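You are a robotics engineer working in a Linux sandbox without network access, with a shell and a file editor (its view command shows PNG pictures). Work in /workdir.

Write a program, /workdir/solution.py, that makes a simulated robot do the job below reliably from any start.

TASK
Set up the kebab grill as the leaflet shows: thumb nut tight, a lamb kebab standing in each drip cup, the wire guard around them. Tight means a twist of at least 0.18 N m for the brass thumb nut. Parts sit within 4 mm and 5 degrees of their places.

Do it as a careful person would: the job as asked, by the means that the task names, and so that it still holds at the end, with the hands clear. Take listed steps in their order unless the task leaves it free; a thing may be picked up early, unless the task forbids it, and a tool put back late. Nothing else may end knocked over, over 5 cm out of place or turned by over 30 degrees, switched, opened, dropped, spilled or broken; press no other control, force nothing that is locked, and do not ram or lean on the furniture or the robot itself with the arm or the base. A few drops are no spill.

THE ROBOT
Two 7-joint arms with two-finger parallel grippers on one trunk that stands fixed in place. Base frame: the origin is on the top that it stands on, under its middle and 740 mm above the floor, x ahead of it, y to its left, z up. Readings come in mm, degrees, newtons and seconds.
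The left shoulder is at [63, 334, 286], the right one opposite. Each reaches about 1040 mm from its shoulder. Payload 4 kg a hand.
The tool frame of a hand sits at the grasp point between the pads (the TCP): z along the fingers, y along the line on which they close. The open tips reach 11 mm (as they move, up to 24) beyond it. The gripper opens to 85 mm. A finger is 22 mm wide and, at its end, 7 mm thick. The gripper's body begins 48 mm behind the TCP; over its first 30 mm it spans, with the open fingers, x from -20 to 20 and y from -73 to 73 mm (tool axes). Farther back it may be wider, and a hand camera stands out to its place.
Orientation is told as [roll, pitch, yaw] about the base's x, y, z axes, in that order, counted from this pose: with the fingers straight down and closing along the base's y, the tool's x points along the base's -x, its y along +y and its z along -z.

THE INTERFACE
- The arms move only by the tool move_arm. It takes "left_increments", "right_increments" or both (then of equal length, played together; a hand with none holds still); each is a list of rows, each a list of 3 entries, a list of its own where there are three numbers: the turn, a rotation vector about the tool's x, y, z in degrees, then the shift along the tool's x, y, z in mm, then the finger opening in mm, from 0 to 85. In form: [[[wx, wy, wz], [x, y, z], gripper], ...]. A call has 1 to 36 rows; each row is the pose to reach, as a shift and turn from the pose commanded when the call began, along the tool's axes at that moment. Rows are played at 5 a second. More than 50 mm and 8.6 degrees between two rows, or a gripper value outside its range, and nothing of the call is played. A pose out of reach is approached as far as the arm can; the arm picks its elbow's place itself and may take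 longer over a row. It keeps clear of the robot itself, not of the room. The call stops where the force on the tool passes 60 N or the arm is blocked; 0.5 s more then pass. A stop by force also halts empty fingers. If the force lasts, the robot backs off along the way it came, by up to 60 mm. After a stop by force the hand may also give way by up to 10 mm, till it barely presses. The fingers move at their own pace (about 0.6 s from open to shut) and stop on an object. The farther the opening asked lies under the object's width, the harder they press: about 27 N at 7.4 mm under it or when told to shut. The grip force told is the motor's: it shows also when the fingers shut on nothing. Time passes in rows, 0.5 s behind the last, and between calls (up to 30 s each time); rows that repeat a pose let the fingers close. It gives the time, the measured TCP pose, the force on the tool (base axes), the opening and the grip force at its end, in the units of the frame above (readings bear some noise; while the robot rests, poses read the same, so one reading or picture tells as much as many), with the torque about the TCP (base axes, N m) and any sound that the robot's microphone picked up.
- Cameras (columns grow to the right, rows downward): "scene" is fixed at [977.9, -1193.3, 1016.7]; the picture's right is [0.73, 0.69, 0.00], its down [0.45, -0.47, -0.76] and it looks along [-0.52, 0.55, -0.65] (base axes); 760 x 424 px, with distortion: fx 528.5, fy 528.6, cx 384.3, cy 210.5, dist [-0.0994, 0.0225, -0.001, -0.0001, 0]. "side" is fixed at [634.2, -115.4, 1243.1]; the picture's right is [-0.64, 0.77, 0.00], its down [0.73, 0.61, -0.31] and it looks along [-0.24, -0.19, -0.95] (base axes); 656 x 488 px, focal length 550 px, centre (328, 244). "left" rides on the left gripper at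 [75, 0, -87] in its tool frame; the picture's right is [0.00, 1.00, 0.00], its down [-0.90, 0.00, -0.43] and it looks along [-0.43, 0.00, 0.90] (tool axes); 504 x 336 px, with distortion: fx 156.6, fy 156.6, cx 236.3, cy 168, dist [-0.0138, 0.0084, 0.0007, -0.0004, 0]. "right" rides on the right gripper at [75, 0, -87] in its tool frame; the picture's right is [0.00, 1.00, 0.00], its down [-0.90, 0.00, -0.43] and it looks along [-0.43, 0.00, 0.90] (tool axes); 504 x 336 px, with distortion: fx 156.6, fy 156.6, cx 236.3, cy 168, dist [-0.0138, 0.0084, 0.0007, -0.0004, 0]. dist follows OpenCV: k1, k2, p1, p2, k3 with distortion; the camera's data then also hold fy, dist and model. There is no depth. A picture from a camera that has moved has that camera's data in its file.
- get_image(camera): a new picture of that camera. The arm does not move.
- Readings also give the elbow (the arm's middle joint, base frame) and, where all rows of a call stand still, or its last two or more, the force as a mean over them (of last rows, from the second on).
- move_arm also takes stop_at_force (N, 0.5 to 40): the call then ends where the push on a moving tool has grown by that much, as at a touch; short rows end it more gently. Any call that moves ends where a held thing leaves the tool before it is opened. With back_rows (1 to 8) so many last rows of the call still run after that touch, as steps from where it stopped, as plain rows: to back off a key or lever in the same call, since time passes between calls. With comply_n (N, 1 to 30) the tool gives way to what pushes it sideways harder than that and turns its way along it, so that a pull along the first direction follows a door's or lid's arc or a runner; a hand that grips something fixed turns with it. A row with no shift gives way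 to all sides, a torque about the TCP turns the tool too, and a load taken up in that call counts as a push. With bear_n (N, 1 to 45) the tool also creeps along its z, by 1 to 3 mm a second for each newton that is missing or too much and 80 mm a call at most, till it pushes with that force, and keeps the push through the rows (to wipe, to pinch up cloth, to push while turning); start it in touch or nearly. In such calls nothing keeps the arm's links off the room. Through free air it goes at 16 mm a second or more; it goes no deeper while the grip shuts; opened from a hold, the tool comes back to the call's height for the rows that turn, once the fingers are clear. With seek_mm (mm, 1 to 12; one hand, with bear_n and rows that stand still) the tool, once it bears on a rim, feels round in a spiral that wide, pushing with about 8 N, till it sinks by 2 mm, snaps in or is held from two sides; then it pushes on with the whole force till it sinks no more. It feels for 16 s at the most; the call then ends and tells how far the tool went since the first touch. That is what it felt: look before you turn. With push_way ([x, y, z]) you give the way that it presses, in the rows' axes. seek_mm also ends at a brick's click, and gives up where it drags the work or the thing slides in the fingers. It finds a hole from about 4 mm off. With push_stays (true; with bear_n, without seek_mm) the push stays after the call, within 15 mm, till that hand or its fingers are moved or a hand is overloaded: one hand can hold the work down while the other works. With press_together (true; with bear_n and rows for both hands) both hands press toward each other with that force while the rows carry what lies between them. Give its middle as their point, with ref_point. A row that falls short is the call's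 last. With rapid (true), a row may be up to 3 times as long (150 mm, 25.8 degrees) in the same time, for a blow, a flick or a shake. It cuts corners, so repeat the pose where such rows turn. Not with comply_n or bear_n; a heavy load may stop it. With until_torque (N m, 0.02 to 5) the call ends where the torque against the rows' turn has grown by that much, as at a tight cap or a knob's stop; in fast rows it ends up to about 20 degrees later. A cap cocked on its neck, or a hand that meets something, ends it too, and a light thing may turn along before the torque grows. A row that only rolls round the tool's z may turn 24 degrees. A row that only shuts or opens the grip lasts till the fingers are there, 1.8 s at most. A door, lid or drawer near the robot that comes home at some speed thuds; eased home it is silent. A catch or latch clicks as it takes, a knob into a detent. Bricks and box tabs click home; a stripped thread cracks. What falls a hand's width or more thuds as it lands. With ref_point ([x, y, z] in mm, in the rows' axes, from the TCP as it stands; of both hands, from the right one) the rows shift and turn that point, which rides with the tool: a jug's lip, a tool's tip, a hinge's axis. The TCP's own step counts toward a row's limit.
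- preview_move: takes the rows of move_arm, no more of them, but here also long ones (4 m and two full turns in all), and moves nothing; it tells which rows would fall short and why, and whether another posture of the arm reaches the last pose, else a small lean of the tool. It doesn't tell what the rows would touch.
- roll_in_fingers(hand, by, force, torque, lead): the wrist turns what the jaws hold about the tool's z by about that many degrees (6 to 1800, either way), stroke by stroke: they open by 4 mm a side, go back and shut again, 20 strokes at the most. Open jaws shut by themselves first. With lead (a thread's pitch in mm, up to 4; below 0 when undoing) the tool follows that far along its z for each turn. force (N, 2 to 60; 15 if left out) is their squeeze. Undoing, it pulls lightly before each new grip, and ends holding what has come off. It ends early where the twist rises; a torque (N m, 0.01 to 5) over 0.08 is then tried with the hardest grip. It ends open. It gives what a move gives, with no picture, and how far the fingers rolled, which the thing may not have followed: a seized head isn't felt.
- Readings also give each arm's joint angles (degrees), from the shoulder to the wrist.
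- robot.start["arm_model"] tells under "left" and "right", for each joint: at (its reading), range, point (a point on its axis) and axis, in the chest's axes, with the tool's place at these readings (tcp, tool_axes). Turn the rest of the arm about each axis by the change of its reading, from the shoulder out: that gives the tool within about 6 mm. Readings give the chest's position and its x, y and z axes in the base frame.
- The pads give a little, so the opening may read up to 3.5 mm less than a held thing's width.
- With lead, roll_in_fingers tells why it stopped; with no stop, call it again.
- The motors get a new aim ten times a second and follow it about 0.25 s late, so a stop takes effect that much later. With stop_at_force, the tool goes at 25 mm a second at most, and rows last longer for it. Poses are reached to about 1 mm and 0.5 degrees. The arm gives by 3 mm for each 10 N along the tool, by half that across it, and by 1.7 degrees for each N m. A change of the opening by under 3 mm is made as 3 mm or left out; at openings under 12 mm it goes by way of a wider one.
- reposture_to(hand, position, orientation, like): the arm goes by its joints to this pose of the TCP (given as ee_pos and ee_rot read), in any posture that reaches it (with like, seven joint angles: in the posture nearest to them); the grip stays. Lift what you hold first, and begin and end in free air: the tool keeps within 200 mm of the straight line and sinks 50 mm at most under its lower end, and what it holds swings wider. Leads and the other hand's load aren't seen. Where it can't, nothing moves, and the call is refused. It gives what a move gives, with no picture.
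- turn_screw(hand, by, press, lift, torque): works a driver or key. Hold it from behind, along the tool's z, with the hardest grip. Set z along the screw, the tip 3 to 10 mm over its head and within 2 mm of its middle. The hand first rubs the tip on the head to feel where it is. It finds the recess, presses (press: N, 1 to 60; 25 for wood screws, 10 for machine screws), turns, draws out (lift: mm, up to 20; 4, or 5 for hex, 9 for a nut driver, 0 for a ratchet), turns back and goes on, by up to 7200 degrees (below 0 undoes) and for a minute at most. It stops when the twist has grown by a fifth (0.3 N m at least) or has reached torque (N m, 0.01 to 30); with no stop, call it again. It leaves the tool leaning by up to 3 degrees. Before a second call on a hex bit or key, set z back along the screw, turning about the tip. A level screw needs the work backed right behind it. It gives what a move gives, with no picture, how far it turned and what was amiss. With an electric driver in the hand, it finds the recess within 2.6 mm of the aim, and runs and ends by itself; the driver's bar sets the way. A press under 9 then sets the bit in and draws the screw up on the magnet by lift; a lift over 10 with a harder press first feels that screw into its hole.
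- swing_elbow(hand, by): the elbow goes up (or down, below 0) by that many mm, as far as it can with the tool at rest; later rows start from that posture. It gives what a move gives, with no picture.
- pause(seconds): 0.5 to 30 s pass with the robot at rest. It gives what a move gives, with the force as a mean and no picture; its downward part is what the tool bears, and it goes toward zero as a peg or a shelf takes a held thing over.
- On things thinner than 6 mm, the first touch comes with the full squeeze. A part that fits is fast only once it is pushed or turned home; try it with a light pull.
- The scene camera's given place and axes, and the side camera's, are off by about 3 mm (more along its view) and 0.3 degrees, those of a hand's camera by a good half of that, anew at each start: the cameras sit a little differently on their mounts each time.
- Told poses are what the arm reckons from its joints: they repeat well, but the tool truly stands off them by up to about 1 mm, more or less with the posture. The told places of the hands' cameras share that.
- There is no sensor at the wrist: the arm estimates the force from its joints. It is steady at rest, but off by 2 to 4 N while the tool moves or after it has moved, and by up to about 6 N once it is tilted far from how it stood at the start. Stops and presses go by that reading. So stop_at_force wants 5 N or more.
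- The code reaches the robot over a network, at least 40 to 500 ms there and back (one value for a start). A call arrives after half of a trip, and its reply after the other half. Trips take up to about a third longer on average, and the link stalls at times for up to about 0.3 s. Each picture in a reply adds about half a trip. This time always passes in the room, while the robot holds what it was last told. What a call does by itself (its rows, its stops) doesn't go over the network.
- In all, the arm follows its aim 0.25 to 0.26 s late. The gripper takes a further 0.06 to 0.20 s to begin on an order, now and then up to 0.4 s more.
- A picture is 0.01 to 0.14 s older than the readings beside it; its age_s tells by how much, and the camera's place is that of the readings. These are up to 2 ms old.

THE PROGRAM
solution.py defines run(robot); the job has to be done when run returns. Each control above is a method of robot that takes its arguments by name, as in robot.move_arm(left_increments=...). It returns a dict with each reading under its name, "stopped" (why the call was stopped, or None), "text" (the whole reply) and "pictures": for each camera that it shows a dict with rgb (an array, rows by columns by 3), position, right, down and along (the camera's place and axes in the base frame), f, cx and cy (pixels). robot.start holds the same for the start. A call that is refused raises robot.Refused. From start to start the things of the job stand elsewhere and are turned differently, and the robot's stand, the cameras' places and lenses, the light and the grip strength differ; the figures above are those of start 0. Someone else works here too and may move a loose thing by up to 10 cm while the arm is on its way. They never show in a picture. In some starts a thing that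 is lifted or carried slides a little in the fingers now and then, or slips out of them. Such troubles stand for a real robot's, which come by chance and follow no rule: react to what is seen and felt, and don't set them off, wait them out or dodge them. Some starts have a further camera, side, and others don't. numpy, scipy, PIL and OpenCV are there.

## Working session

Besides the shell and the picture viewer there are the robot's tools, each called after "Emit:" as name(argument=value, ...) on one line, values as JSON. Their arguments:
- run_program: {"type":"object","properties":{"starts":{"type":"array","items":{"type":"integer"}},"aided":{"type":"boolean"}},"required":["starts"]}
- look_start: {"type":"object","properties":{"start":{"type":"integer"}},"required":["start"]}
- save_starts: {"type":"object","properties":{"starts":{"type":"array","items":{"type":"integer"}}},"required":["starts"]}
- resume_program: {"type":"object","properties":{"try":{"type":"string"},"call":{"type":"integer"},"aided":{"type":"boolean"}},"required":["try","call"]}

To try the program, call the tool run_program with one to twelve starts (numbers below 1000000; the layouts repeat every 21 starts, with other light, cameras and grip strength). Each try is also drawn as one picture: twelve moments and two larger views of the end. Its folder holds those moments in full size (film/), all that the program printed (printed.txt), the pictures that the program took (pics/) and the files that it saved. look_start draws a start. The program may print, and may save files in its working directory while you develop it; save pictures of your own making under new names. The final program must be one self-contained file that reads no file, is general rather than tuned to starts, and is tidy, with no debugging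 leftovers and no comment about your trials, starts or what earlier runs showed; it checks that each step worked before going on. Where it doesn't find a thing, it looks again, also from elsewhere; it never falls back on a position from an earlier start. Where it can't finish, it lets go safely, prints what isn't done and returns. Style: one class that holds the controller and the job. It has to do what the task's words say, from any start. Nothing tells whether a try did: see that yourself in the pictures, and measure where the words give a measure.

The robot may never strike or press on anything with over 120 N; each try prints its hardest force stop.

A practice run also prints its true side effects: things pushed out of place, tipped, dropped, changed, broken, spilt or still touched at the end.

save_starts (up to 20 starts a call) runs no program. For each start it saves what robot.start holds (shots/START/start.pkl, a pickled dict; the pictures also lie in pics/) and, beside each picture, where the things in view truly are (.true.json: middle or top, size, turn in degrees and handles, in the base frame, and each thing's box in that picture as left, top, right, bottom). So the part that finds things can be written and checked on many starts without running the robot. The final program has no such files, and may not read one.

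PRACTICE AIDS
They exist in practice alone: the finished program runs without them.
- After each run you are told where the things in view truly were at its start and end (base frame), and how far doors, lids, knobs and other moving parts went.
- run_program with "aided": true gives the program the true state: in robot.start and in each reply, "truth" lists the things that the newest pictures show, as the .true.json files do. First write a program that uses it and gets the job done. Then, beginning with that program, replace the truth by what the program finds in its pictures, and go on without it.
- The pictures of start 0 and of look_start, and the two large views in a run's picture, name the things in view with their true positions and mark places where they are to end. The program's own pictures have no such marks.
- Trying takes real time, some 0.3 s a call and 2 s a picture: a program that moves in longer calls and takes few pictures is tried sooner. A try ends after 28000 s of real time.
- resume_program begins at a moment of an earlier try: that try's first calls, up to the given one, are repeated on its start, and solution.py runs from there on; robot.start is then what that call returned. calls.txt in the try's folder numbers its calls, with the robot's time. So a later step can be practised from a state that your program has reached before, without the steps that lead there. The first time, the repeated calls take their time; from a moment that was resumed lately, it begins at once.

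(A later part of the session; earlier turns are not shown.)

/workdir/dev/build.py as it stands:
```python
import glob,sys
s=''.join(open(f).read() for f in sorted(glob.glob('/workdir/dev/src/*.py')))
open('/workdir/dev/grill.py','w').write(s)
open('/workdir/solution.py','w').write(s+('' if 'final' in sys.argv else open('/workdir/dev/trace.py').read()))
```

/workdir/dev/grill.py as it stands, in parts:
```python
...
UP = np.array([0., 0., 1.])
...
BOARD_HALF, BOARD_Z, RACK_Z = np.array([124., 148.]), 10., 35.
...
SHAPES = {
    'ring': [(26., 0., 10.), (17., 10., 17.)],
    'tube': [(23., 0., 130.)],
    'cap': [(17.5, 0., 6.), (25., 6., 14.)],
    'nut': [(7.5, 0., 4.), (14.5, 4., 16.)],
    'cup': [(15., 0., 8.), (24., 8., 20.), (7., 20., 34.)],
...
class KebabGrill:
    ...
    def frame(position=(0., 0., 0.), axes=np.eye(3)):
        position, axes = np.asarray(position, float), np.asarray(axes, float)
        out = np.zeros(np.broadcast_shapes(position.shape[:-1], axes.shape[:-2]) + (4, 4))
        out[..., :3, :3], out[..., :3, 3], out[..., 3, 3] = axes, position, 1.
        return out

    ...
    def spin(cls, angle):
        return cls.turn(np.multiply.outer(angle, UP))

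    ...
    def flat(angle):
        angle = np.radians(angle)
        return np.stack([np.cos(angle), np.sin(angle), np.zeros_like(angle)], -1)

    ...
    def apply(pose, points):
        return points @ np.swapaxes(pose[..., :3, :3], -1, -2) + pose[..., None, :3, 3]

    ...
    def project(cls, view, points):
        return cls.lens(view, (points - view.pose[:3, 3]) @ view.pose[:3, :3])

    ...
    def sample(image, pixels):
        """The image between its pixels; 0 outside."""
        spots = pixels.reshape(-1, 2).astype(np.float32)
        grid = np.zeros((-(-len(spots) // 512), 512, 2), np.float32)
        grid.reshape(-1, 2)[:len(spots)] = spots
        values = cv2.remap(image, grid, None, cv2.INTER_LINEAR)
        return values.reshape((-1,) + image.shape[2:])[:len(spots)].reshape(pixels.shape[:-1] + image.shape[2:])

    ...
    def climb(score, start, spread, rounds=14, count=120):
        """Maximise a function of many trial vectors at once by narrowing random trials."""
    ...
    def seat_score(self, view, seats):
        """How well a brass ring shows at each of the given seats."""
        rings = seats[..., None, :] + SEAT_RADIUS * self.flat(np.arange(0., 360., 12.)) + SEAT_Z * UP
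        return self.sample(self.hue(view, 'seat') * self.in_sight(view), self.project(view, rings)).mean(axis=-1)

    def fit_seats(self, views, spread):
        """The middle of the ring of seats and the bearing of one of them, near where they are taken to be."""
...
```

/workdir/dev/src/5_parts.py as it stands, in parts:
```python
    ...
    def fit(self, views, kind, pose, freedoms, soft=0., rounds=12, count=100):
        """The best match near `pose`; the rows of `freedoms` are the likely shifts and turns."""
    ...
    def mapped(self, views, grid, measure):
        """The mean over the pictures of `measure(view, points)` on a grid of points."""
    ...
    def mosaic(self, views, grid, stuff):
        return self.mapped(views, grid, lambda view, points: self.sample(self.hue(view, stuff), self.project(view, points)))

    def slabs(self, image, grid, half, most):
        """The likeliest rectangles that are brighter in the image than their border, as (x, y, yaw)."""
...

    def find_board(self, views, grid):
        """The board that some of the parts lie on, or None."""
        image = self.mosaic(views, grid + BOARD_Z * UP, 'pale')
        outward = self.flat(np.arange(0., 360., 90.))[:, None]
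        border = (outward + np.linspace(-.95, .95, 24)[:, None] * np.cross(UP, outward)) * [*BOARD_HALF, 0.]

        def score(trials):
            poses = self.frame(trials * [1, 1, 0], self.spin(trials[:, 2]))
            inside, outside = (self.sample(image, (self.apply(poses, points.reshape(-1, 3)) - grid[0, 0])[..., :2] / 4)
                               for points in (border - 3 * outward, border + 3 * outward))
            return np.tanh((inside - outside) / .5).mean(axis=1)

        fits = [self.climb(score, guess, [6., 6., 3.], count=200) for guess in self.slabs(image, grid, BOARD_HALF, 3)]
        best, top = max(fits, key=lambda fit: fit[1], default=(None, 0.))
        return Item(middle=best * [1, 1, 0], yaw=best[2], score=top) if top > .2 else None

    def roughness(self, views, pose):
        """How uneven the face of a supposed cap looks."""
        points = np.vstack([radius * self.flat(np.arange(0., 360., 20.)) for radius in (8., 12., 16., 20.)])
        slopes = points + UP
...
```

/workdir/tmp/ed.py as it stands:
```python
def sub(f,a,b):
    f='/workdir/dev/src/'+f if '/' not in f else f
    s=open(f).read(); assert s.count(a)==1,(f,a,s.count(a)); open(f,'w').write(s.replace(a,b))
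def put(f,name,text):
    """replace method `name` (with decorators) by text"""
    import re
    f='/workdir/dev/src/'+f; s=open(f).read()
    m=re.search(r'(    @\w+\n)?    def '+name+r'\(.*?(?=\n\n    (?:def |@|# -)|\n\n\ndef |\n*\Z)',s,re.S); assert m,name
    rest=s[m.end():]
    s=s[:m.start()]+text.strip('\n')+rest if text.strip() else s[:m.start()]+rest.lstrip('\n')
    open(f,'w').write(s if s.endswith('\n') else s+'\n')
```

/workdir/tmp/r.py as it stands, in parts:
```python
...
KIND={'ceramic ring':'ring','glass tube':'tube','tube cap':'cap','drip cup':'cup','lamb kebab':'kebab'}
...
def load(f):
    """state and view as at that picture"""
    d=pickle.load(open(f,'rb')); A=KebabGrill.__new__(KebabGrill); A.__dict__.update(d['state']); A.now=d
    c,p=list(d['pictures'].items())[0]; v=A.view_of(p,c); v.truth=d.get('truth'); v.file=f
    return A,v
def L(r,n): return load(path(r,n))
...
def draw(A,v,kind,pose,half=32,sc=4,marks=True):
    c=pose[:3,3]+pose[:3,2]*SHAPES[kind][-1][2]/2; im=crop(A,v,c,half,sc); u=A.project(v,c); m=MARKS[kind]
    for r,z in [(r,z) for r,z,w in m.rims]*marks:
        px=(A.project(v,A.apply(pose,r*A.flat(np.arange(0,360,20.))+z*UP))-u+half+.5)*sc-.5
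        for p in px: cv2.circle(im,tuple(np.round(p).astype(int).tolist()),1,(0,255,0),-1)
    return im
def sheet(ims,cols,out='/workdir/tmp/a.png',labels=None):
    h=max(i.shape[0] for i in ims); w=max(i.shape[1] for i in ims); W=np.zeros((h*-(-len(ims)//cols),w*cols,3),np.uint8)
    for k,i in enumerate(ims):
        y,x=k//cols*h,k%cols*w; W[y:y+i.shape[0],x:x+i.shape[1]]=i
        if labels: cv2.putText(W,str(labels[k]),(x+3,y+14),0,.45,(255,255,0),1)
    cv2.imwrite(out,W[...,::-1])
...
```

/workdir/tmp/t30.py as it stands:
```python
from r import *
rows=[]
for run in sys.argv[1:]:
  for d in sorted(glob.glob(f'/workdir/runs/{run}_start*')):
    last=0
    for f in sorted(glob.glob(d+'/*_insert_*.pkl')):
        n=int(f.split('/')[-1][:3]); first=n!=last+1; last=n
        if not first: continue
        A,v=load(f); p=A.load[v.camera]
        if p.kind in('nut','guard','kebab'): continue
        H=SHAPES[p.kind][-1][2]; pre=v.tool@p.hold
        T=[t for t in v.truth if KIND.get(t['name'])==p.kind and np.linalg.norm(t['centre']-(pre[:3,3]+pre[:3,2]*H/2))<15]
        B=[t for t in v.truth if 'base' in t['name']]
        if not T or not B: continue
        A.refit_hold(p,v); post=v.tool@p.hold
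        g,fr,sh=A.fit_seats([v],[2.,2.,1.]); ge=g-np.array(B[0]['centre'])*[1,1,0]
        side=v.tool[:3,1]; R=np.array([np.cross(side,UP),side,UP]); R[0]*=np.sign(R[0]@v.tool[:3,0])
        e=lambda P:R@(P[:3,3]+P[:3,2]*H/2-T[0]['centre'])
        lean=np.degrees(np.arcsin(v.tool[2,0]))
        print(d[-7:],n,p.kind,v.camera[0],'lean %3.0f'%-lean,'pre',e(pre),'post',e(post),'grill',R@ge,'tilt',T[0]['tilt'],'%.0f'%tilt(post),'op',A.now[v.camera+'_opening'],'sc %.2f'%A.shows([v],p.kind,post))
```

View /workdir/start0/pics/000_side.png

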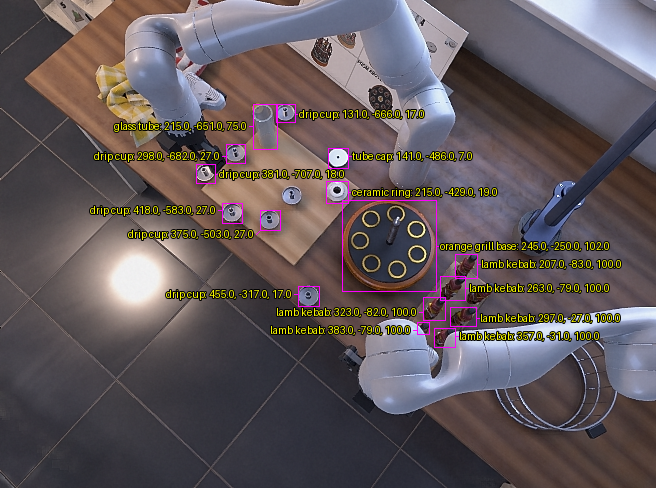

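```bash
cd /workdir/tmp && ls ../runs/021_start2 | head -40; ls; cat t31.py | head -30
```

```text
001_fixed.pkl
002_calleft.pkl
003_calleft.pkl
004_calleft.pkl
005_calleft.pkl
006_calright.pkl
007_calright.pkl
008_calright.pkl
009_calright.pkl
010_far.pkl
011_far.pkl
012_far.pkl
013_far.pkl
014_kebab.pkl
015_kebab.pkl
016_kebab.pkl
017_survey.pkl
018_survey.pkl
019_survey.pkl
020_survey.pkl
021_survey.pkl
022_survey.pkl
023_ring.pkl
024_ringhover.pkl
025_tube.pkl
026_cap.pkl
027_cup.pkl
028_cuphover.pkl
029_cup.pkl
030_cuphover.pkl
031_cup.pkl
032_cuphover.pkl
033_cup.pkl
034_cuphover.pkl
035_cup.pkl
036_cuphover.pkl
037_cup.pkl
038_cuphover.pkl
calls.txt
film
a.png
b.png
c.png
data.py
ed.py
geo.py
mont.py
mounts.pkl
r.py
scenes0.png
scenes12.png
scenes18.png
scenes6.png
t1.py
t10.py
t11.py
t12.py
t13.py
t14.py
t15.py
t16.py
t17.py
t18.py
t19.py
t2.py
t20.py
t21.py
t22.py
t3.py
t30.py
t31.py
t32.py
t4.py
t5.py
t6.py
t7.py
t8.py
t9.py
v.py
from r import *
def why(A,hand,poses,lifts,points,posts):
    way=A.shifted(poses[:,None],np.multiply.outer(lifts,UP)); sl=A.posture(hand,way).slack.min(axis=1)
    w=way.reshape(-1,4,4); P=A.apply(w,points)
    d=A.distance(P,posts).reshape(len(poses),-1).min(1); f=A.fence(P).reshape(len(poses),-1).min(1)
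    c=A.clearance(hand,w,points,posts).reshape(len(poses),-1).min(1)
    low=A.apply(poses,points); fl=(low[...,2]-A.floor(low,3.)).min(1)
    m=np.min([sl,c-2,(fl-1)*5],axis=0); k=m.argmax()
    return f'[h{A.bearing(poses[k,:3,0]):4.0f} sl{sl[k]:4.0f} d{d[k]:3.0f} f{f[k]:3.0f} c{c[k]:3.0f} fl{fl[k]:3.0f}]'
def explain(A,p,goal):
    g=GRIPS[p.kind]
    for cost,picks,puts in A.grips(p,goal):
        s=f'cost {cost:4.1f} lean {np.degrees(np.arcsin(-puts[0,2,0])):4.0f}'
        for h in HANDS:
            posts=np.array(A.posts(h,p)); s+=f' {h[0]} pick'+why(A,h,picks,[0.,20,45,75],A.hand_points(g.gap,g.width),posts)
            under=(np.hypot(*(posts[:,:2]-goal.pose[:2,3]).T)<5)&(posts[:,2]>15); posts[under,4]=np.minimum(posts[under,4],goal.pose[2,3]-12)
            s+=' put'+why(A,h,puts,np.linspace(0,goal.drop,4),A.hand_points(g.width+12,g.width),posts)
        print(s)
if __name__=='__main__':
    A,v=L('023_start2',30); [p for p in A.parts if p.kind=='ring'][0].placed=True; p=A.loose('tube')[0]; print(A.area, len(A.resting_places(p)))
    explain(A,p,A.resting_places(p)[0]); print(A.resting_places(p)[0].pose[:3,3])
    A,v=L('023_start3',37); p=A.loose('nut')[0]; print(A.area,len(A.resting_places(p))); explain(A,p,A.goal('nut'))
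    A,v=L('023_start0',45); p=A.loose('cup')[0]; print(A.area,len(A.resting_places(p))); explain(A,p,A.goal('cup',4))
```

```bash
cd /workdir/tmp && cat > t33.py <<'E'
from r import *
from ed import *
put('5_parts.py','find_board','''
    def find_board(self, views, grid):
        """The board that some of the parts lie on, or None."""
        image = self.mosaic(views, grid + BOARD_Z * UP, 'pale')
        outward = self.flat(np.arange(0., 360., 90.))[:, None]
        border = (outward + np.linspace(-.95, .95, 24)[:, None] * np.cross(UP, outward)) * [*BOARD_HALF, 0.]

        def score(trials):
            poses = self.frame(trials * [1, 1, 0], self.spin(trials[:, 2]))
            inside, outside = (self.sample(image, (self.apply(poses, points.reshape(-1, 3)) - grid[0, 0])[..., :2] / 4)
                               for points in (border - 3 * outward, border + 3 * outward))
            sides = np.tanh((inside - outside) / .5).reshape(len(trials), 4, -1).mean(axis=2)
            return (sides.mean(axis=1) + sides.min(axis=1)) / 2

        guesses = self.slabs(np.maximum(image, -.15), grid, BOARD_HALF, 4)
        fits = [self.climb(score, guess + [0, 0, turn], [9., 9., 4.], count=240) for guess in guesses for turn in (0, 90)]
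        best, top = max(fits, key=lambda fit: fit[1], default=(None, 0.))
        return Item(middle=best * [1, 1, 0], yaw=best[2], score=top) if top > .15 else None
''')
E
python t33.py && python ../dev/build.py && cat > t34.py <<'E'
from r import *
ims=[]
for d in sorted(glob.glob('/workdir/runs/02[23]_start*')):
    fs=sorted(glob.glob(d+'/*_survey.pkl'))[:12]
    vs=[]
    for f in fs: A,v=load(f); vs.append(v)
    grid=A.grid(A.grill+[-260,-660,0],A.grill+[270,660,0])
    t=time.time(); b=A.find_board(vs,grid); print(d[-11:],b and (b.middle-A.grill,round(b.yaw),round(b.score,2)),round(time.time()-t,1))
    im=np.dstack([A.mapped(vs,grid+10*UP,lambda v,p:A.sample(v.rgb[...,c].copy(),A.project(v,p))) for c in range(3)]).clip(0,255).astype(np.uint8)
    im=cv2.resize(im,None,fx=1.5,fy=1.5)
    if b:
        c=A.apply(A.frame(b.middle,A.spin(b.yaw)),np.array([[1,1,0],[1,-1,0],[-1,-1,0],[-1,1,0]])*[*BOARD_HALF,0])
        cv2.polylines(im,[np.round((c-grid[0,0])[:,:2]/4*1.5).astype(np.int32)],True,(0,255,0),1)
    ims.append(im)
sheet(ims,7)
E
python t34.py
```

```text
/022_start1 (array([  49.6, -292.6,    0. ]), 0, np.float32(0.65)) 0.6
/023_start0 (array([  49. , -291.8,    0. ]), 0, np.float32(0.58)) 0.6
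/023_start1 (array([  50.1, -292.4,    0. ]), 0, np.float32(0.65)) 0.5
023_start12 (array([  49.1, -291. ,    0. ]), 0, np.float32(0.71)) 0.4
/023_start2 (array([  51. , -299.1,    0. ]), 0, np.float32(0.75)) 0.4
/023_start3 (array([  49.2, -291.7,   -0. ]), 0, np.float32(0.65)) 0.4
/023_start5 (array([  49.2, -291.1,   -0. ]), 0, np.float32(0.63)) 0.4
```

View /workdir/tmp/a.png

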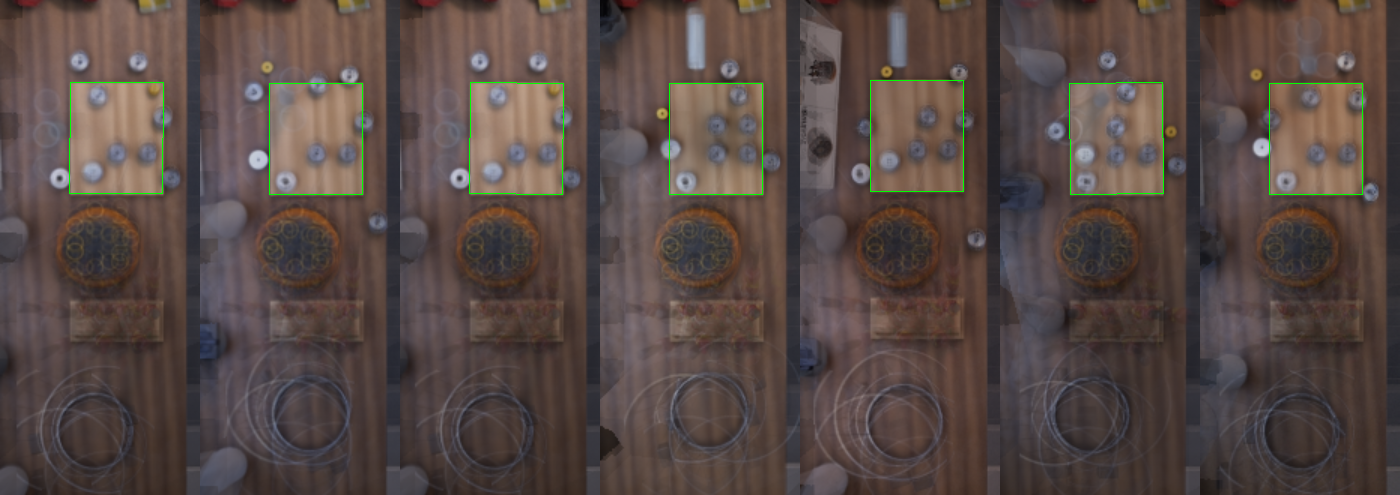

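```bash
cd /workdir/tmp && python t30.py 022 023 2>&1 | cut -c1-190; grep -h "left the tool\|slipped" ../runs/02[23]*/printed.txt | cut -c1-250
```

```text
_start1 24 ring r lean  40 pre [ 0.9 -0.   0.6] post [-0.3 -0.  -0.6] grill [ 1.6 -0.5  0. ] tilt 0 1 op 50.8 sc 0.63
_start1 28 tube r lean   0 pre [ 5.7 -0.5 -0.1] post [ 0.3 -0.4  0. ] grill [ 0.2 -1.3  0. ] tilt 5 5 op 44.0 sc 0.61
_start1 32 cap r lean  15 pre [ 1.7 -0.5  0.3] post [1.3 0.2 0.3] grill [1.3 0.3 0. ] tilt 0 0 op 49.6 sc 0.74
_start0 28 ring r lean  44 pre [-0.2 -0.3 -0.2] post [-0.7 -0.3 -0.2] grill [ 0.4 -0.3  0. ] tilt 0 0 op 50.5 sc 0.57
_start0 32 tube r lean  -0 pre [-1.6  0.1 -0.4] post [-1.  -0.5 -0.4] grill [0.3 0.2 0. ] tilt 1 0 op 44.7 sc 0.56
_start0 40 cap r lean  30 pre [-0.5  0.1  0.2] post [-1.5 -0.3  0.2] grill [-0.4 -0.6  0. ] tilt 0 0 op 49.6 sc 0.69
_start1 28 ring r lean  40 pre [ 0.6 -0.2  0.5] post [-0.8 -0.2 -0.7] grill [ 1.7 -0.8  0. ] tilt 0 1 op 50.8 sc 0.63
_start1 33 tube r lean  -0 pre [ 0.1 -1.   0. ] post [ 0.4 -1.   0. ] grill [ 0.6 -1.5  0. ] tilt 0 0 op 45.6 sc 0.62
_start1 37 cap r lean  15 pre [ 0.8 -0.3  0. ] post [0.4 0.8 0. ] grill [1.4 0.6 0. ] tilt 0 0 op 50.0 sc 0.73
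_start1 49 cup r lean  38 pre [ 0.4  0.6 -1.1] post [-5.7  0.4 -5. ] grill [1.7 0.2 0. ] tilt 0 1 op 12.1 sc 0.37
_start1 55 cup r lean  38 pre [ 1.1  0.7 -0.9] post [-0.3  0.8 -0.9] grill [ 2.1 -0.1  0. ] tilt 0 0 op 13.9 sc 0.29
_start1 60 cup r lean  38 pre [ 0.5  1.1 -0.3] post [ 1.1  0.7 -0.3] grill [ 2.4 -0.2  0. ] tilt 0 0 op 12.1 sc 0.29
_start1 65 cup l lean -38 pre [-0.5 -0.4  0.5] post [ 0.3 -0.6  0.5] grill [-0.1  0.1  0. ] tilt 0 0 op 13.6 sc 0.37
_start1 70 cup l lean -38 pre [-0.9  0.   0.2] post [-0.2 -0.5  0.2] grill [-0.1 -0.1  0. ] tilt 0 0 op 12.1 sc 0.36
_start1 75 cup l lean -37 pre [-0.8 -0.   0.1] post [-0.2 -0.2  0.1] grill [-0.3  0.1  0. ] tilt 0 0 op 12.1 sc 0.29
_start1 80 cup l lean -38 pre [-1.   0.4 -0.7] post [ 0.1 -0.1 -0.7] grill [-0.2 -0.1  0. ] tilt 1 0 op 12.1 sc 0.32
_start1 85 cup l lean -38 pre [-1.   0.4  0.4] post [ 0.1 -0.   0.4] grill [-0.1 -0.1  0. ] tilt 0 0 op 12.1 sc 0.30
start12 24 ring l lean  40 pre [ 1.8 -0.2 -0.1] post [ 0.6 -1.  -0.1] grill [ 1.9 -1.5  0. ] tilt 0 0 op 50.8 sc 0.65
start12 28 tube r lean -65 pre [-0.4  1.5 -3.3] post [ 0.2  0.4 -3.3] grill [-1.9 -0.9  0. ] tilt 180 0 op 44.1 sc 0.45
start12 31 tube l lean  15 pre [ -0.7  -0.8 -10.6] post [-3.2 -1.7 -1.5] grill [ 1.4 -1.3  0. ] tilt 179 1 op 45.6 sc 0.52
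start12 36 cap l lean  30 pre [-0.1 -0.8 -1.2] post [-3.5 -1.2 -1.2] grill [ 1.4 -1.7  0. ] tilt 3 0 op 49.1 sc 0.71
start12 49 cup l lean  22 pre [-0.8 -0.8  0.2] post [ 0.8 -1.3  0.2] grill [ 2.6 -1.7  0. ] tilt 1 0 op 12.4 sc 0.43
start12 58 cup l lean  22 pre [ 1.3 -0.1  0. ] post [ 0.5 -0.2  0. ] grill [2.5 0.1 0. ] tilt 1 0 op 13.7 sc 0.40
start12 62 cup l lean  22 pre [1.9 0.1 0.7] post [-0.2  0.3  0.7] grill [-0.4  0.9  0. ] tilt 0 0 op 13.7 sc 0.43
start12 66 cup l lean  21 pre [ 0.9  0.1 -0.7] post [-1.   0.1 -0.7] grill [1.9 1.3 0. ] tilt 1 0 op 13.7 sc 0.44
start12 79 cup l lean  38 pre [ 1.5  0.7 -0.2] post [-2.  -0.2 -0.2] grill [-1.  -0.4  0. ] tilt 1 0 op 14.1 sc 0.28
start12 83 cup l lean  39 pre [ 0.6 -0.7 -2. ] post [-6.8 -0.8 -1.8] grill [ 2.4 -1.   0. ] tilt 2 6 op 14.1 sc 0.34
_start2 28 ring r lean  40 pre [-0.3  0.3 -0.8] post [-2.5  0.4 -0.8] grill [0.5 0.5 0. ] tilt 1 0 op 49.9 sc 0.67
_start3 28 ring r lean  40 pre [-0.7 -0.2 -0.5] post [-1.5  0.7 -0.5] grill [0.2 1.1 0. ] tilt 0 0 op 51.4 sc 0.65
_start3 32 tube r lean  15 pre [-1.9  0.4 -0.1] post [-1.9  1.1 -0.1] grill [0.  1.1 0. ] tilt 0 0 op 44.8 sc 0.59
_start3 36 cap l lean  15 pre [-0.3  0.2  0.6] post [1.2 0.7 0.6] grill [0.8 0.1 0. ] tilt 0 0 op 49.6 sc 0.78
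_start5 28 ring r lean  40 pre [-0.6 -0.1  0.5] post [-1.2 -0.5  0.5] grill [-0.2  0.3  0. ] tilt 0 0 op 49.9 sc 0.61
_start5 32 tube r lean  -0 pre [-0.4 -0.6  0.5] post [-1.2 -1.1  0.5] grill [-0.6 -0.1  0. ] tilt 0 0 op 45.6 sc 0.46
_start5 36 cap l lean  30 pre [1.7 0.  2.1] post [ 3.  -0.8  2.1] grill [ 0.5 -1.   0. ] tilt 2 0 op 49.9 sc 0.71
_start5 44 cup r lean  22 pre [0.6 0.4 0.2] post [ 1.6 -0.7  3.6] grill [ 0.8 -0.7  0. ] tilt 0 3 op 12.0 sc 0.30
_start5 49 cup r lean  22 pre [-0.5 -0.5  0.5] post [-2.  -1.   0.5] grill [0.1 0.2 0. ] tilt 0 0 op 13.6 sc 0.44
_start5 58 cup l lean  38 pre [-0.4  0.4 -0.5] post [-5.4  0.4 -0.5] grill [-0.9 -0.1  0. ] tilt 0 0 op 14.1 sc 0.23
_start5 63 cup r lean  22 pre [-1.  -0.2  0.1] post [-1.9 -0.4  0.1] grill [-1.  0.  0.] tilt 0 0 op 12.5 sc 0.40
_start5 67 cup l lean  22 pre [1.5 0.  0.6] post [-0.8 -1.   0.6] grill [-0.1 -0.8  0. ] tilt 0 0 op 14.1 sc 0.34
_start5 71 cup l lean  30 pre [ 2.4 -0.7  1.7] post [ 1.6 -2.   1.7] grill [-0.  -0.2  0. ] tilt 2 0 op 12.5 sc 0.35
[231|17] !! follow raised RuntimeError('the right hand was stopped on its way: stopped in row 4 (right hand): the held thing left the tool; the commanded pose is now the measured one')
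[231|17] !! put raised RuntimeError('the right hand was stopped on its way: stopped in row 4 (right hand): the held thing left the tool; the commanded pose is now the measured one')
[203|21] !! lift raised RuntimeError('the cap slipped out')
[203|21] !! take raised RuntimeError('the cap slipped out')
[286|22] !! lift raised RuntimeError('the nut slipped out')
[286|22] !! take raised RuntimeError('the nut slipped out')
```

```bash
cd /workdir/tmp && cat > t35.py <<'E'
from r import *
rows=[]
for run in sys.argv[1:]:
  for d in sorted(glob.glob(f'/workdir/runs/{run}_start*')):
    last=0
    for f in sorted(glob.glob(d+'/*_insert_*.pkl')):
        n=int(f.split('/')[-1][:3]); first=n!=last+1; last=n
        if not first: continue
        A,v=load(f); p=A.load[v.camera]
        B=[t for t in v.truth if 'base' in t['name']]
        if not B: continue
        tb=np.array(B[0]['centre'])*[1,1,0]
        H=SHAPES[p.kind][-1][2]; pre=v.tool@p.hold
        T=[t for t in v.truth if KIND.get(t['name'])==p.kind and np.linalg.norm(t['centre']-(pre[:3,3]+pre[:3,2]*H/2))<15]
        side=v.tool[:3,1]; R=np.array([np.cross(side,UP),side,UP]); R[0]*=np.sign(R[0]@v.tool[:3,0])
        e=R@(pre[:3,3]+pre[:3,2]*H/2-T[0]['centre']) if T else np.zeros(3)*np.nan
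        g,fr,sh=A.fit_seats([v],[2.,2.,1.])
        def score(t):
            seats=A.seats(t[:,:3],t[:,3]); return A.seat_score(v,seats[:,~A.filled]).sum(axis=1)-.003*t[:,2]**2
        b,top=A.climb(score,[*A.grill[:2],0,A.front],[2,2,1.5,1],16,200)
        lean=np.degrees(np.arcsin(v.tool[2,0]))
        print(d[-7:],n,p.kind,v.camera[0],'lean %3.0f'%-lean,'pre',e[:2],'cal',(R@(A.grill-tb))[:2],'fit',(R@(g-tb))[:2],'free',R@(b[:3]-tb),'%.1f %.1f'%(sh,top), 'front %.1f %.1f true %.1f'%(A.front,fr,B[0].get('turn',B[0].get('yaw',0))))
        rows.append(np.r_[e[:2],(R@(A.grill-tb))[:2],(R@(g-tb))[:2],(R@(b[:3]-tb))])
rows=np.array(rows); np.set_printoptions(precision=2)
print(np.nanmean(rows,0),np.nanstd(rows,0))
for k in (2,4,6): print(np.sqrt(np.nanmedian((rows[:,k:k+2]-rows[:,:2])**2,0)))
E
python t35.py 022 023 2>&1 | cut -c1-190
```

```text
_start1 24 ring r lean  40 pre [ 0.9 -0. ] cal [-0.  -0.5] fit [ 1.6 -0.5] free [ 1.4 -0.5 -0.3] 2.7 2.7 front 0.0 0.1 true 90.0
_start1 28 tube r lean   0 pre [ 5.7 -0.5] cal [-0.4 -0.3] fit [ 0.2 -1.3] free [ 0.2 -1.3  0.1] 2.6 2.6 front 0.0 0.2 true 90.0
_start1 32 cap r lean  15 pre [ 1.7 -0.5] cal [ 0.3 -0.3] fit [1.3 0.3] free [1.3 0.3 0. ] 3.5 3.5 front 0.0 0.1 true 90.0
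_start1 40 nut r lean  15 pre [nan nan] cal [-0.3 -0.3] fit [ 0.8 -1.2] free [ 0.8 -1.2  0.1] 2.8 2.8 front 0.0 0.1 true 90.0
_start0 28 ring r lean  44 pre [-0.2 -0.3] cal [-0.2  0.1] fit [ 0.4 -0.3] free [ 0.5 -0.3  0.3] 2.4 2.4 front -0.1 -0.4 true 90.0
_start0 32 tube r lean  -0 pre [-1.6  0.1] cal [ 0.2 -0. ] fit [0.3 0.2] free [0.4 0.2 0.5] 2.6 2.6 front -0.1 -0.2 true 90.0
_start0 40 cap r lean  30 pre [-0.5  0.1] cal [ 0.1 -0.2] fit [-0.4 -0.6] free [-0.4 -0.6 -0.1] 3.3 3.3 front -0.1 -0.2 true 90.0
_start0 44 nut r lean  15 pre [nan nan] cal [-0.1 -0.2] fit [-0.2 -0.3] free [-0.2 -0.3  0.3] 3.4 3.4 front -0.1 -0.1 true 90.0
_start1 28 ring r lean  40 pre [ 0.6 -0.2] cal [-0.1 -0.5] fit [ 1.7 -0.8] free [ 1.6 -0.8 -0.2] 2.7 2.7 front 0.1 0.0 true 90.0
_start1 33 tube r lean  -0 pre [ 0.1 -1. ] cal [-0.4 -0.2] fit [ 0.6 -1.5] free [ 0.6 -1.5 -0.3] 2.4 2.4 front 0.1 0.3 true 90.0
_start1 37 cap r lean  15 pre [ 0.8 -0.3] cal [ 0.3 -0.4] fit [1.4 0.6] free [1.6 0.7 0.4] 3.5 3.5 front 0.1 0.2 true 90.0
_start1 41 nut r lean  -0 pre [nan nan] cal [ 0.4 -0.3] fit [1.3 0.8] free [1.5 0.7 0.7] 2.9 2.9 front 0.1 0.1 true 90.0
_start1 45 cup r lean  38 pre [nan nan] cal [-0.3 -0.4] fit [3.1 0.3] free [3.6 0.6 0.7] 1.7 1.8 front 0.1 0.3 true 90.0
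_start1 49 cup r lean  38 pre [0.4 0.6] cal [0.2 0.4] fit [1.7 0.2] free [1.8 0.1 0.1] 1.9 1.9 front 0.1 0.1 true 90.0
_start1 55 cup r lean  38 pre [1.1 0.7] cal [0.2 0.4] fit [ 2.1 -0.1] free [ 2.3 -0.2  0.1] 1.5 1.5 front 0.1 -0.5 true 90.0
_start1 60 cup r lean  38 pre [0.5 1.1] cal [0.2 0.4] fit [ 2.4 -0.2] free [ 2.9 -0.5  0.3] 1.5 1.4 front 0.1 -0.6 true 90.0
_start1 65 cup l lean -38 pre [-0.5 -0.4] cal [ 0.1 -0.5] fit [-0.1  0.1] free [-0.3  0.1  0.1] 2.5 2.1 front 0.1 0.3 true 90.0
_start1 70 cup l lean -38 pre [-0.9  0. ] cal [ 0.1 -0.5] fit [-0.1 -0.1] free [-0.3 -0.1  0.5] 2.6 2.1 front 0.1 0.4 true 90.0
_start1 75 cup l lean -37 pre [-0.8 -0. ] cal [ 0.1 -0.5] fit [-0.3  0.1] free [-0.5 -0.   0.1] 2.5 2.1 front 0.1 0.3 true 90.0
_start1 80 cup l lean -38 pre [-1.   0.4] cal [ 0.1 -0.5] fit [-0.2 -0.1] free [-0.5 -0.3 -0. ] 2.5 2.0 front 0.1 0.4 true 90.0
_start1 85 cup l lean -38 pre [-1.   0.4] cal [ 0.1 -0.5] fit [-0.1 -0.1] free [-0.5 -0.   0.5] 2.6 2.1 front 0.1 0.4 true 90.0
start12 24 ring l lean  40 pre [ 1.8 -0.2] cal [ 0.8 -1.5] fit [ 1.9 -1.5] free [ 2.1 -1.5  0.2] 2.8 2.8 front -0.1 -0.1 true 90.0
start12 28 tube r lean -65 pre [-0.4  1.5] cal [0.  1.7] fit [-1.9 -0.9] free [-1.8 -1.  -0.3] 0.5 0.5 front -0.1 -0.3 true 90.0
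start12 31 tube l lean  15 pre [-0.7 -0.8] cal [ 1.  -1.3] fit [ 1.4 -1.3] free [ 1.4 -1.3  0.4] 4.0 4.0 front -0.1 -0.1 true 90.0
start12 36 cap l lean  30 pre [-0.1 -0.8] cal [ 0.5 -1.6] fit [ 1.4 -1.7] free [ 1.7 -1.8  0.7] 3.2 3.2 front -0.1 -0.1 true 90.0
start12 45 nut l lean  30 pre [nan nan] cal [ 0.3 -1.7] fit [ 1.4 -2. ] free [ 1.3 -2.  -0.2] 3.2 3.2 front -0.1 -0.2 true 90.0
start12 49 cup l lean  22 pre [-0.8 -0.8] cal [ 0.8 -1.5] fit [ 2.6 -1.7] free [ 2.4 -1.7 -0.1] 1.9 1.9 front -0.1 -0.1 true 90.0
start12 53 cup l lean  22 pre [nan nan] cal [-1.3  1.1] fit [-1.1  0.2] free [ 0.3 -0.5  1.3] 2.1 2.2 front -0.1 -0.2 true 90.0
start12 58 cup l lean  22 pre [ 1.3 -0.1] cal [ 1.6 -0.3] fit [2.5 0.1] free [2.7 0.3 0.3] 2.5 2.5 front -0.1 0.1 true 90.0
start12 62 cup l lean  22 pre [1.9 0.1] cal [-0.5  1.6] fit [-0.4  0.9] free [0.1 0.5 0.6] 2.2 2.1 front -0.1 0.1 true 90.0
start12 66 cup l lean  21 pre [0.9 0.1] cal [1.3 1.1] fit [1.9 1.3] free [1.9 1.3 0.2] 1.9 1.5 front -0.1 0.1 true 90.0
start12 79 cup l lean  38 pre [1.5 0.7] cal [-1.6  0.6] fit [-1.  -0.4] free [ 1.3 -1.5  0.3] 1.3 0.7 front -0.1 0.2 true 90.0
start12 83 cup l lean  39 pre [ 0.6 -0.7] cal [ 1.4 -0.9] fit [ 2.4 -1. ] free [ 3.2 -1.   1. ] 1.6 0.5 front -0.1 0.4 true 90.0
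_start2 28 ring r lean  40 pre [-0.3  0.3] cal [-0.6 -1. ] fit [0.5 0.5] free [0.6 0.5 0.3] 3.4 3.4 front -0.7 -0.9 true 89.0
_start3 28 ring r lean  40 pre [-0.7 -0.2] cal [ 0.6 -0.3] fit [0.2 1.1] free [0.2 1.1 0. ] 3.1 3.1 front 0.2 -0.2 true 90.0
_start3 32 tube r lean  15 pre [-1.9  0.4] cal [ 0.7 -0. ] fit [0.  1.1] free [0.1 1.2 0.8] 4.0 4.0 front 0.2 -0.1 true 90.0
_start3 36 cap l lean  15 pre [-0.3  0.2] cal [0.6 0.3] fit [0.8 0.1] free [ 1.  -0.   0.6] 4.0 4.0 front 0.2 0.2 true 90.0
_start5 28 ring r lean  40 pre [-0.6 -0.1] cal [-0.8 -0.9] fit [-0.2  0.3] free [-0.1  0.3  0.2] 2.6 2.6 front 0.0 0.0 true 90.0
_start5 32 tube r lean  -0 pre [-0.4 -0.6] cal [ 0.2 -1.2] fit [-0.6 -0.1] free [-0.5 -0.   0.6] 3.0 3.0 front 0.0 -0.0 true 90.0
_start5 36 cap l lean  30 pre [1.7 0. ] cal [ 0.4 -1.2] fit [ 0.5 -1. ] free [ 1.  -1.   1.2] 3.8 3.9 front 0.0 0.2 true 90.0
_start5 40 nut r lean  30 pre [nan nan] cal [-1.1 -0.6] fit [-0.2  0.6] free [-0.1  0.5  0.2] 2.8 2.8 front 0.0 0.1 true 90.0
_start5 44 cup r lean  22 pre [0.6 0.4] cal [0.6 1. ] fit [ 0.8 -0.7] free [ 0.8 -0.7 -0. ] 2.2 2.2 front 0.0 0.4 true 90.0
_start5 49 cup r lean  22 pre [-0.5 -0.5] cal [-0.8 -0.9] fit [0.1 0.2] free [ 0.   0.1 -0. ] 1.7 1.7 front 0.0 0.2 true 90.0
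_start5 53 cup l lean  22 pre [nan nan] cal [-0.8  1. ] fit [-0.9  0.4] free [0.4 0.9 0.8] 1.9 1.7 front 0.0 0.5 true 90.0
_start5 58 cup l lean  38 pre [-0.4  0.4] cal [-0.8  1. ] fit [-0.9 -0.1] free [2.1 0.7 1.7] 1.6 1.1 front 0.0 0.5 true 90.0
_start5 63 cup r lean  22 pre [-1.  -0.2] cal [ 0.6 -1.1] fit [-1.  0.] free [-0.  -0.6  1.2] 1.9 1.7 front 0.0 0.5 true 90.0
_start5 67 cup l lean  22 pre [1.5 0. ] cal [-0.  -1.2] fit [-0.1 -0.8] free [ 0.5 -0.7  1.1] 2.1 1.4 front 0.0 0.3 true 90.0
_start5 71 cup l lean  30 pre [ 2.4 -0.7] cal [ 0.2 -1.2] fit [-0.  -0.2] free [0.8 0.4 1.1] 1.7 0.7 front 0.0 0.5 true 90.0
[ 0.28 -0.04  0.09 -0.28  0.57 -0.22  0.87 -0.26  0.38] [1.35 0.53 0.65 0.82 1.13 0.78 1.12 0.83 0.46]
[0.85 0.48]
[0.94 0.6 ]
[0.97 0.63]
```

```bash
cd /workdir/tmp && cat > t36.py <<'E'
from r import *
ims=[];lab=[]
for r,n in [('023_start1',49),('023_start1',55),('023_start1',65),('023_start12',49),('023_start12',83),('023_start5',44),('023_start5',58),('023_start5',71),('023_start5',36),('023_start12',36),('023_start2',28),('023_start1',41)]:
    A,v=L(r,n); p=A.load[v.camera]; pre=v.tool@p.hold
    ims.append(draw(A,v,p.kind,pre,44,4)); lab.append(f'{r[4:]} {n}')
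sheet(ims,4,labels=lab)
E
python t36.py
```

```text
(no output)
```

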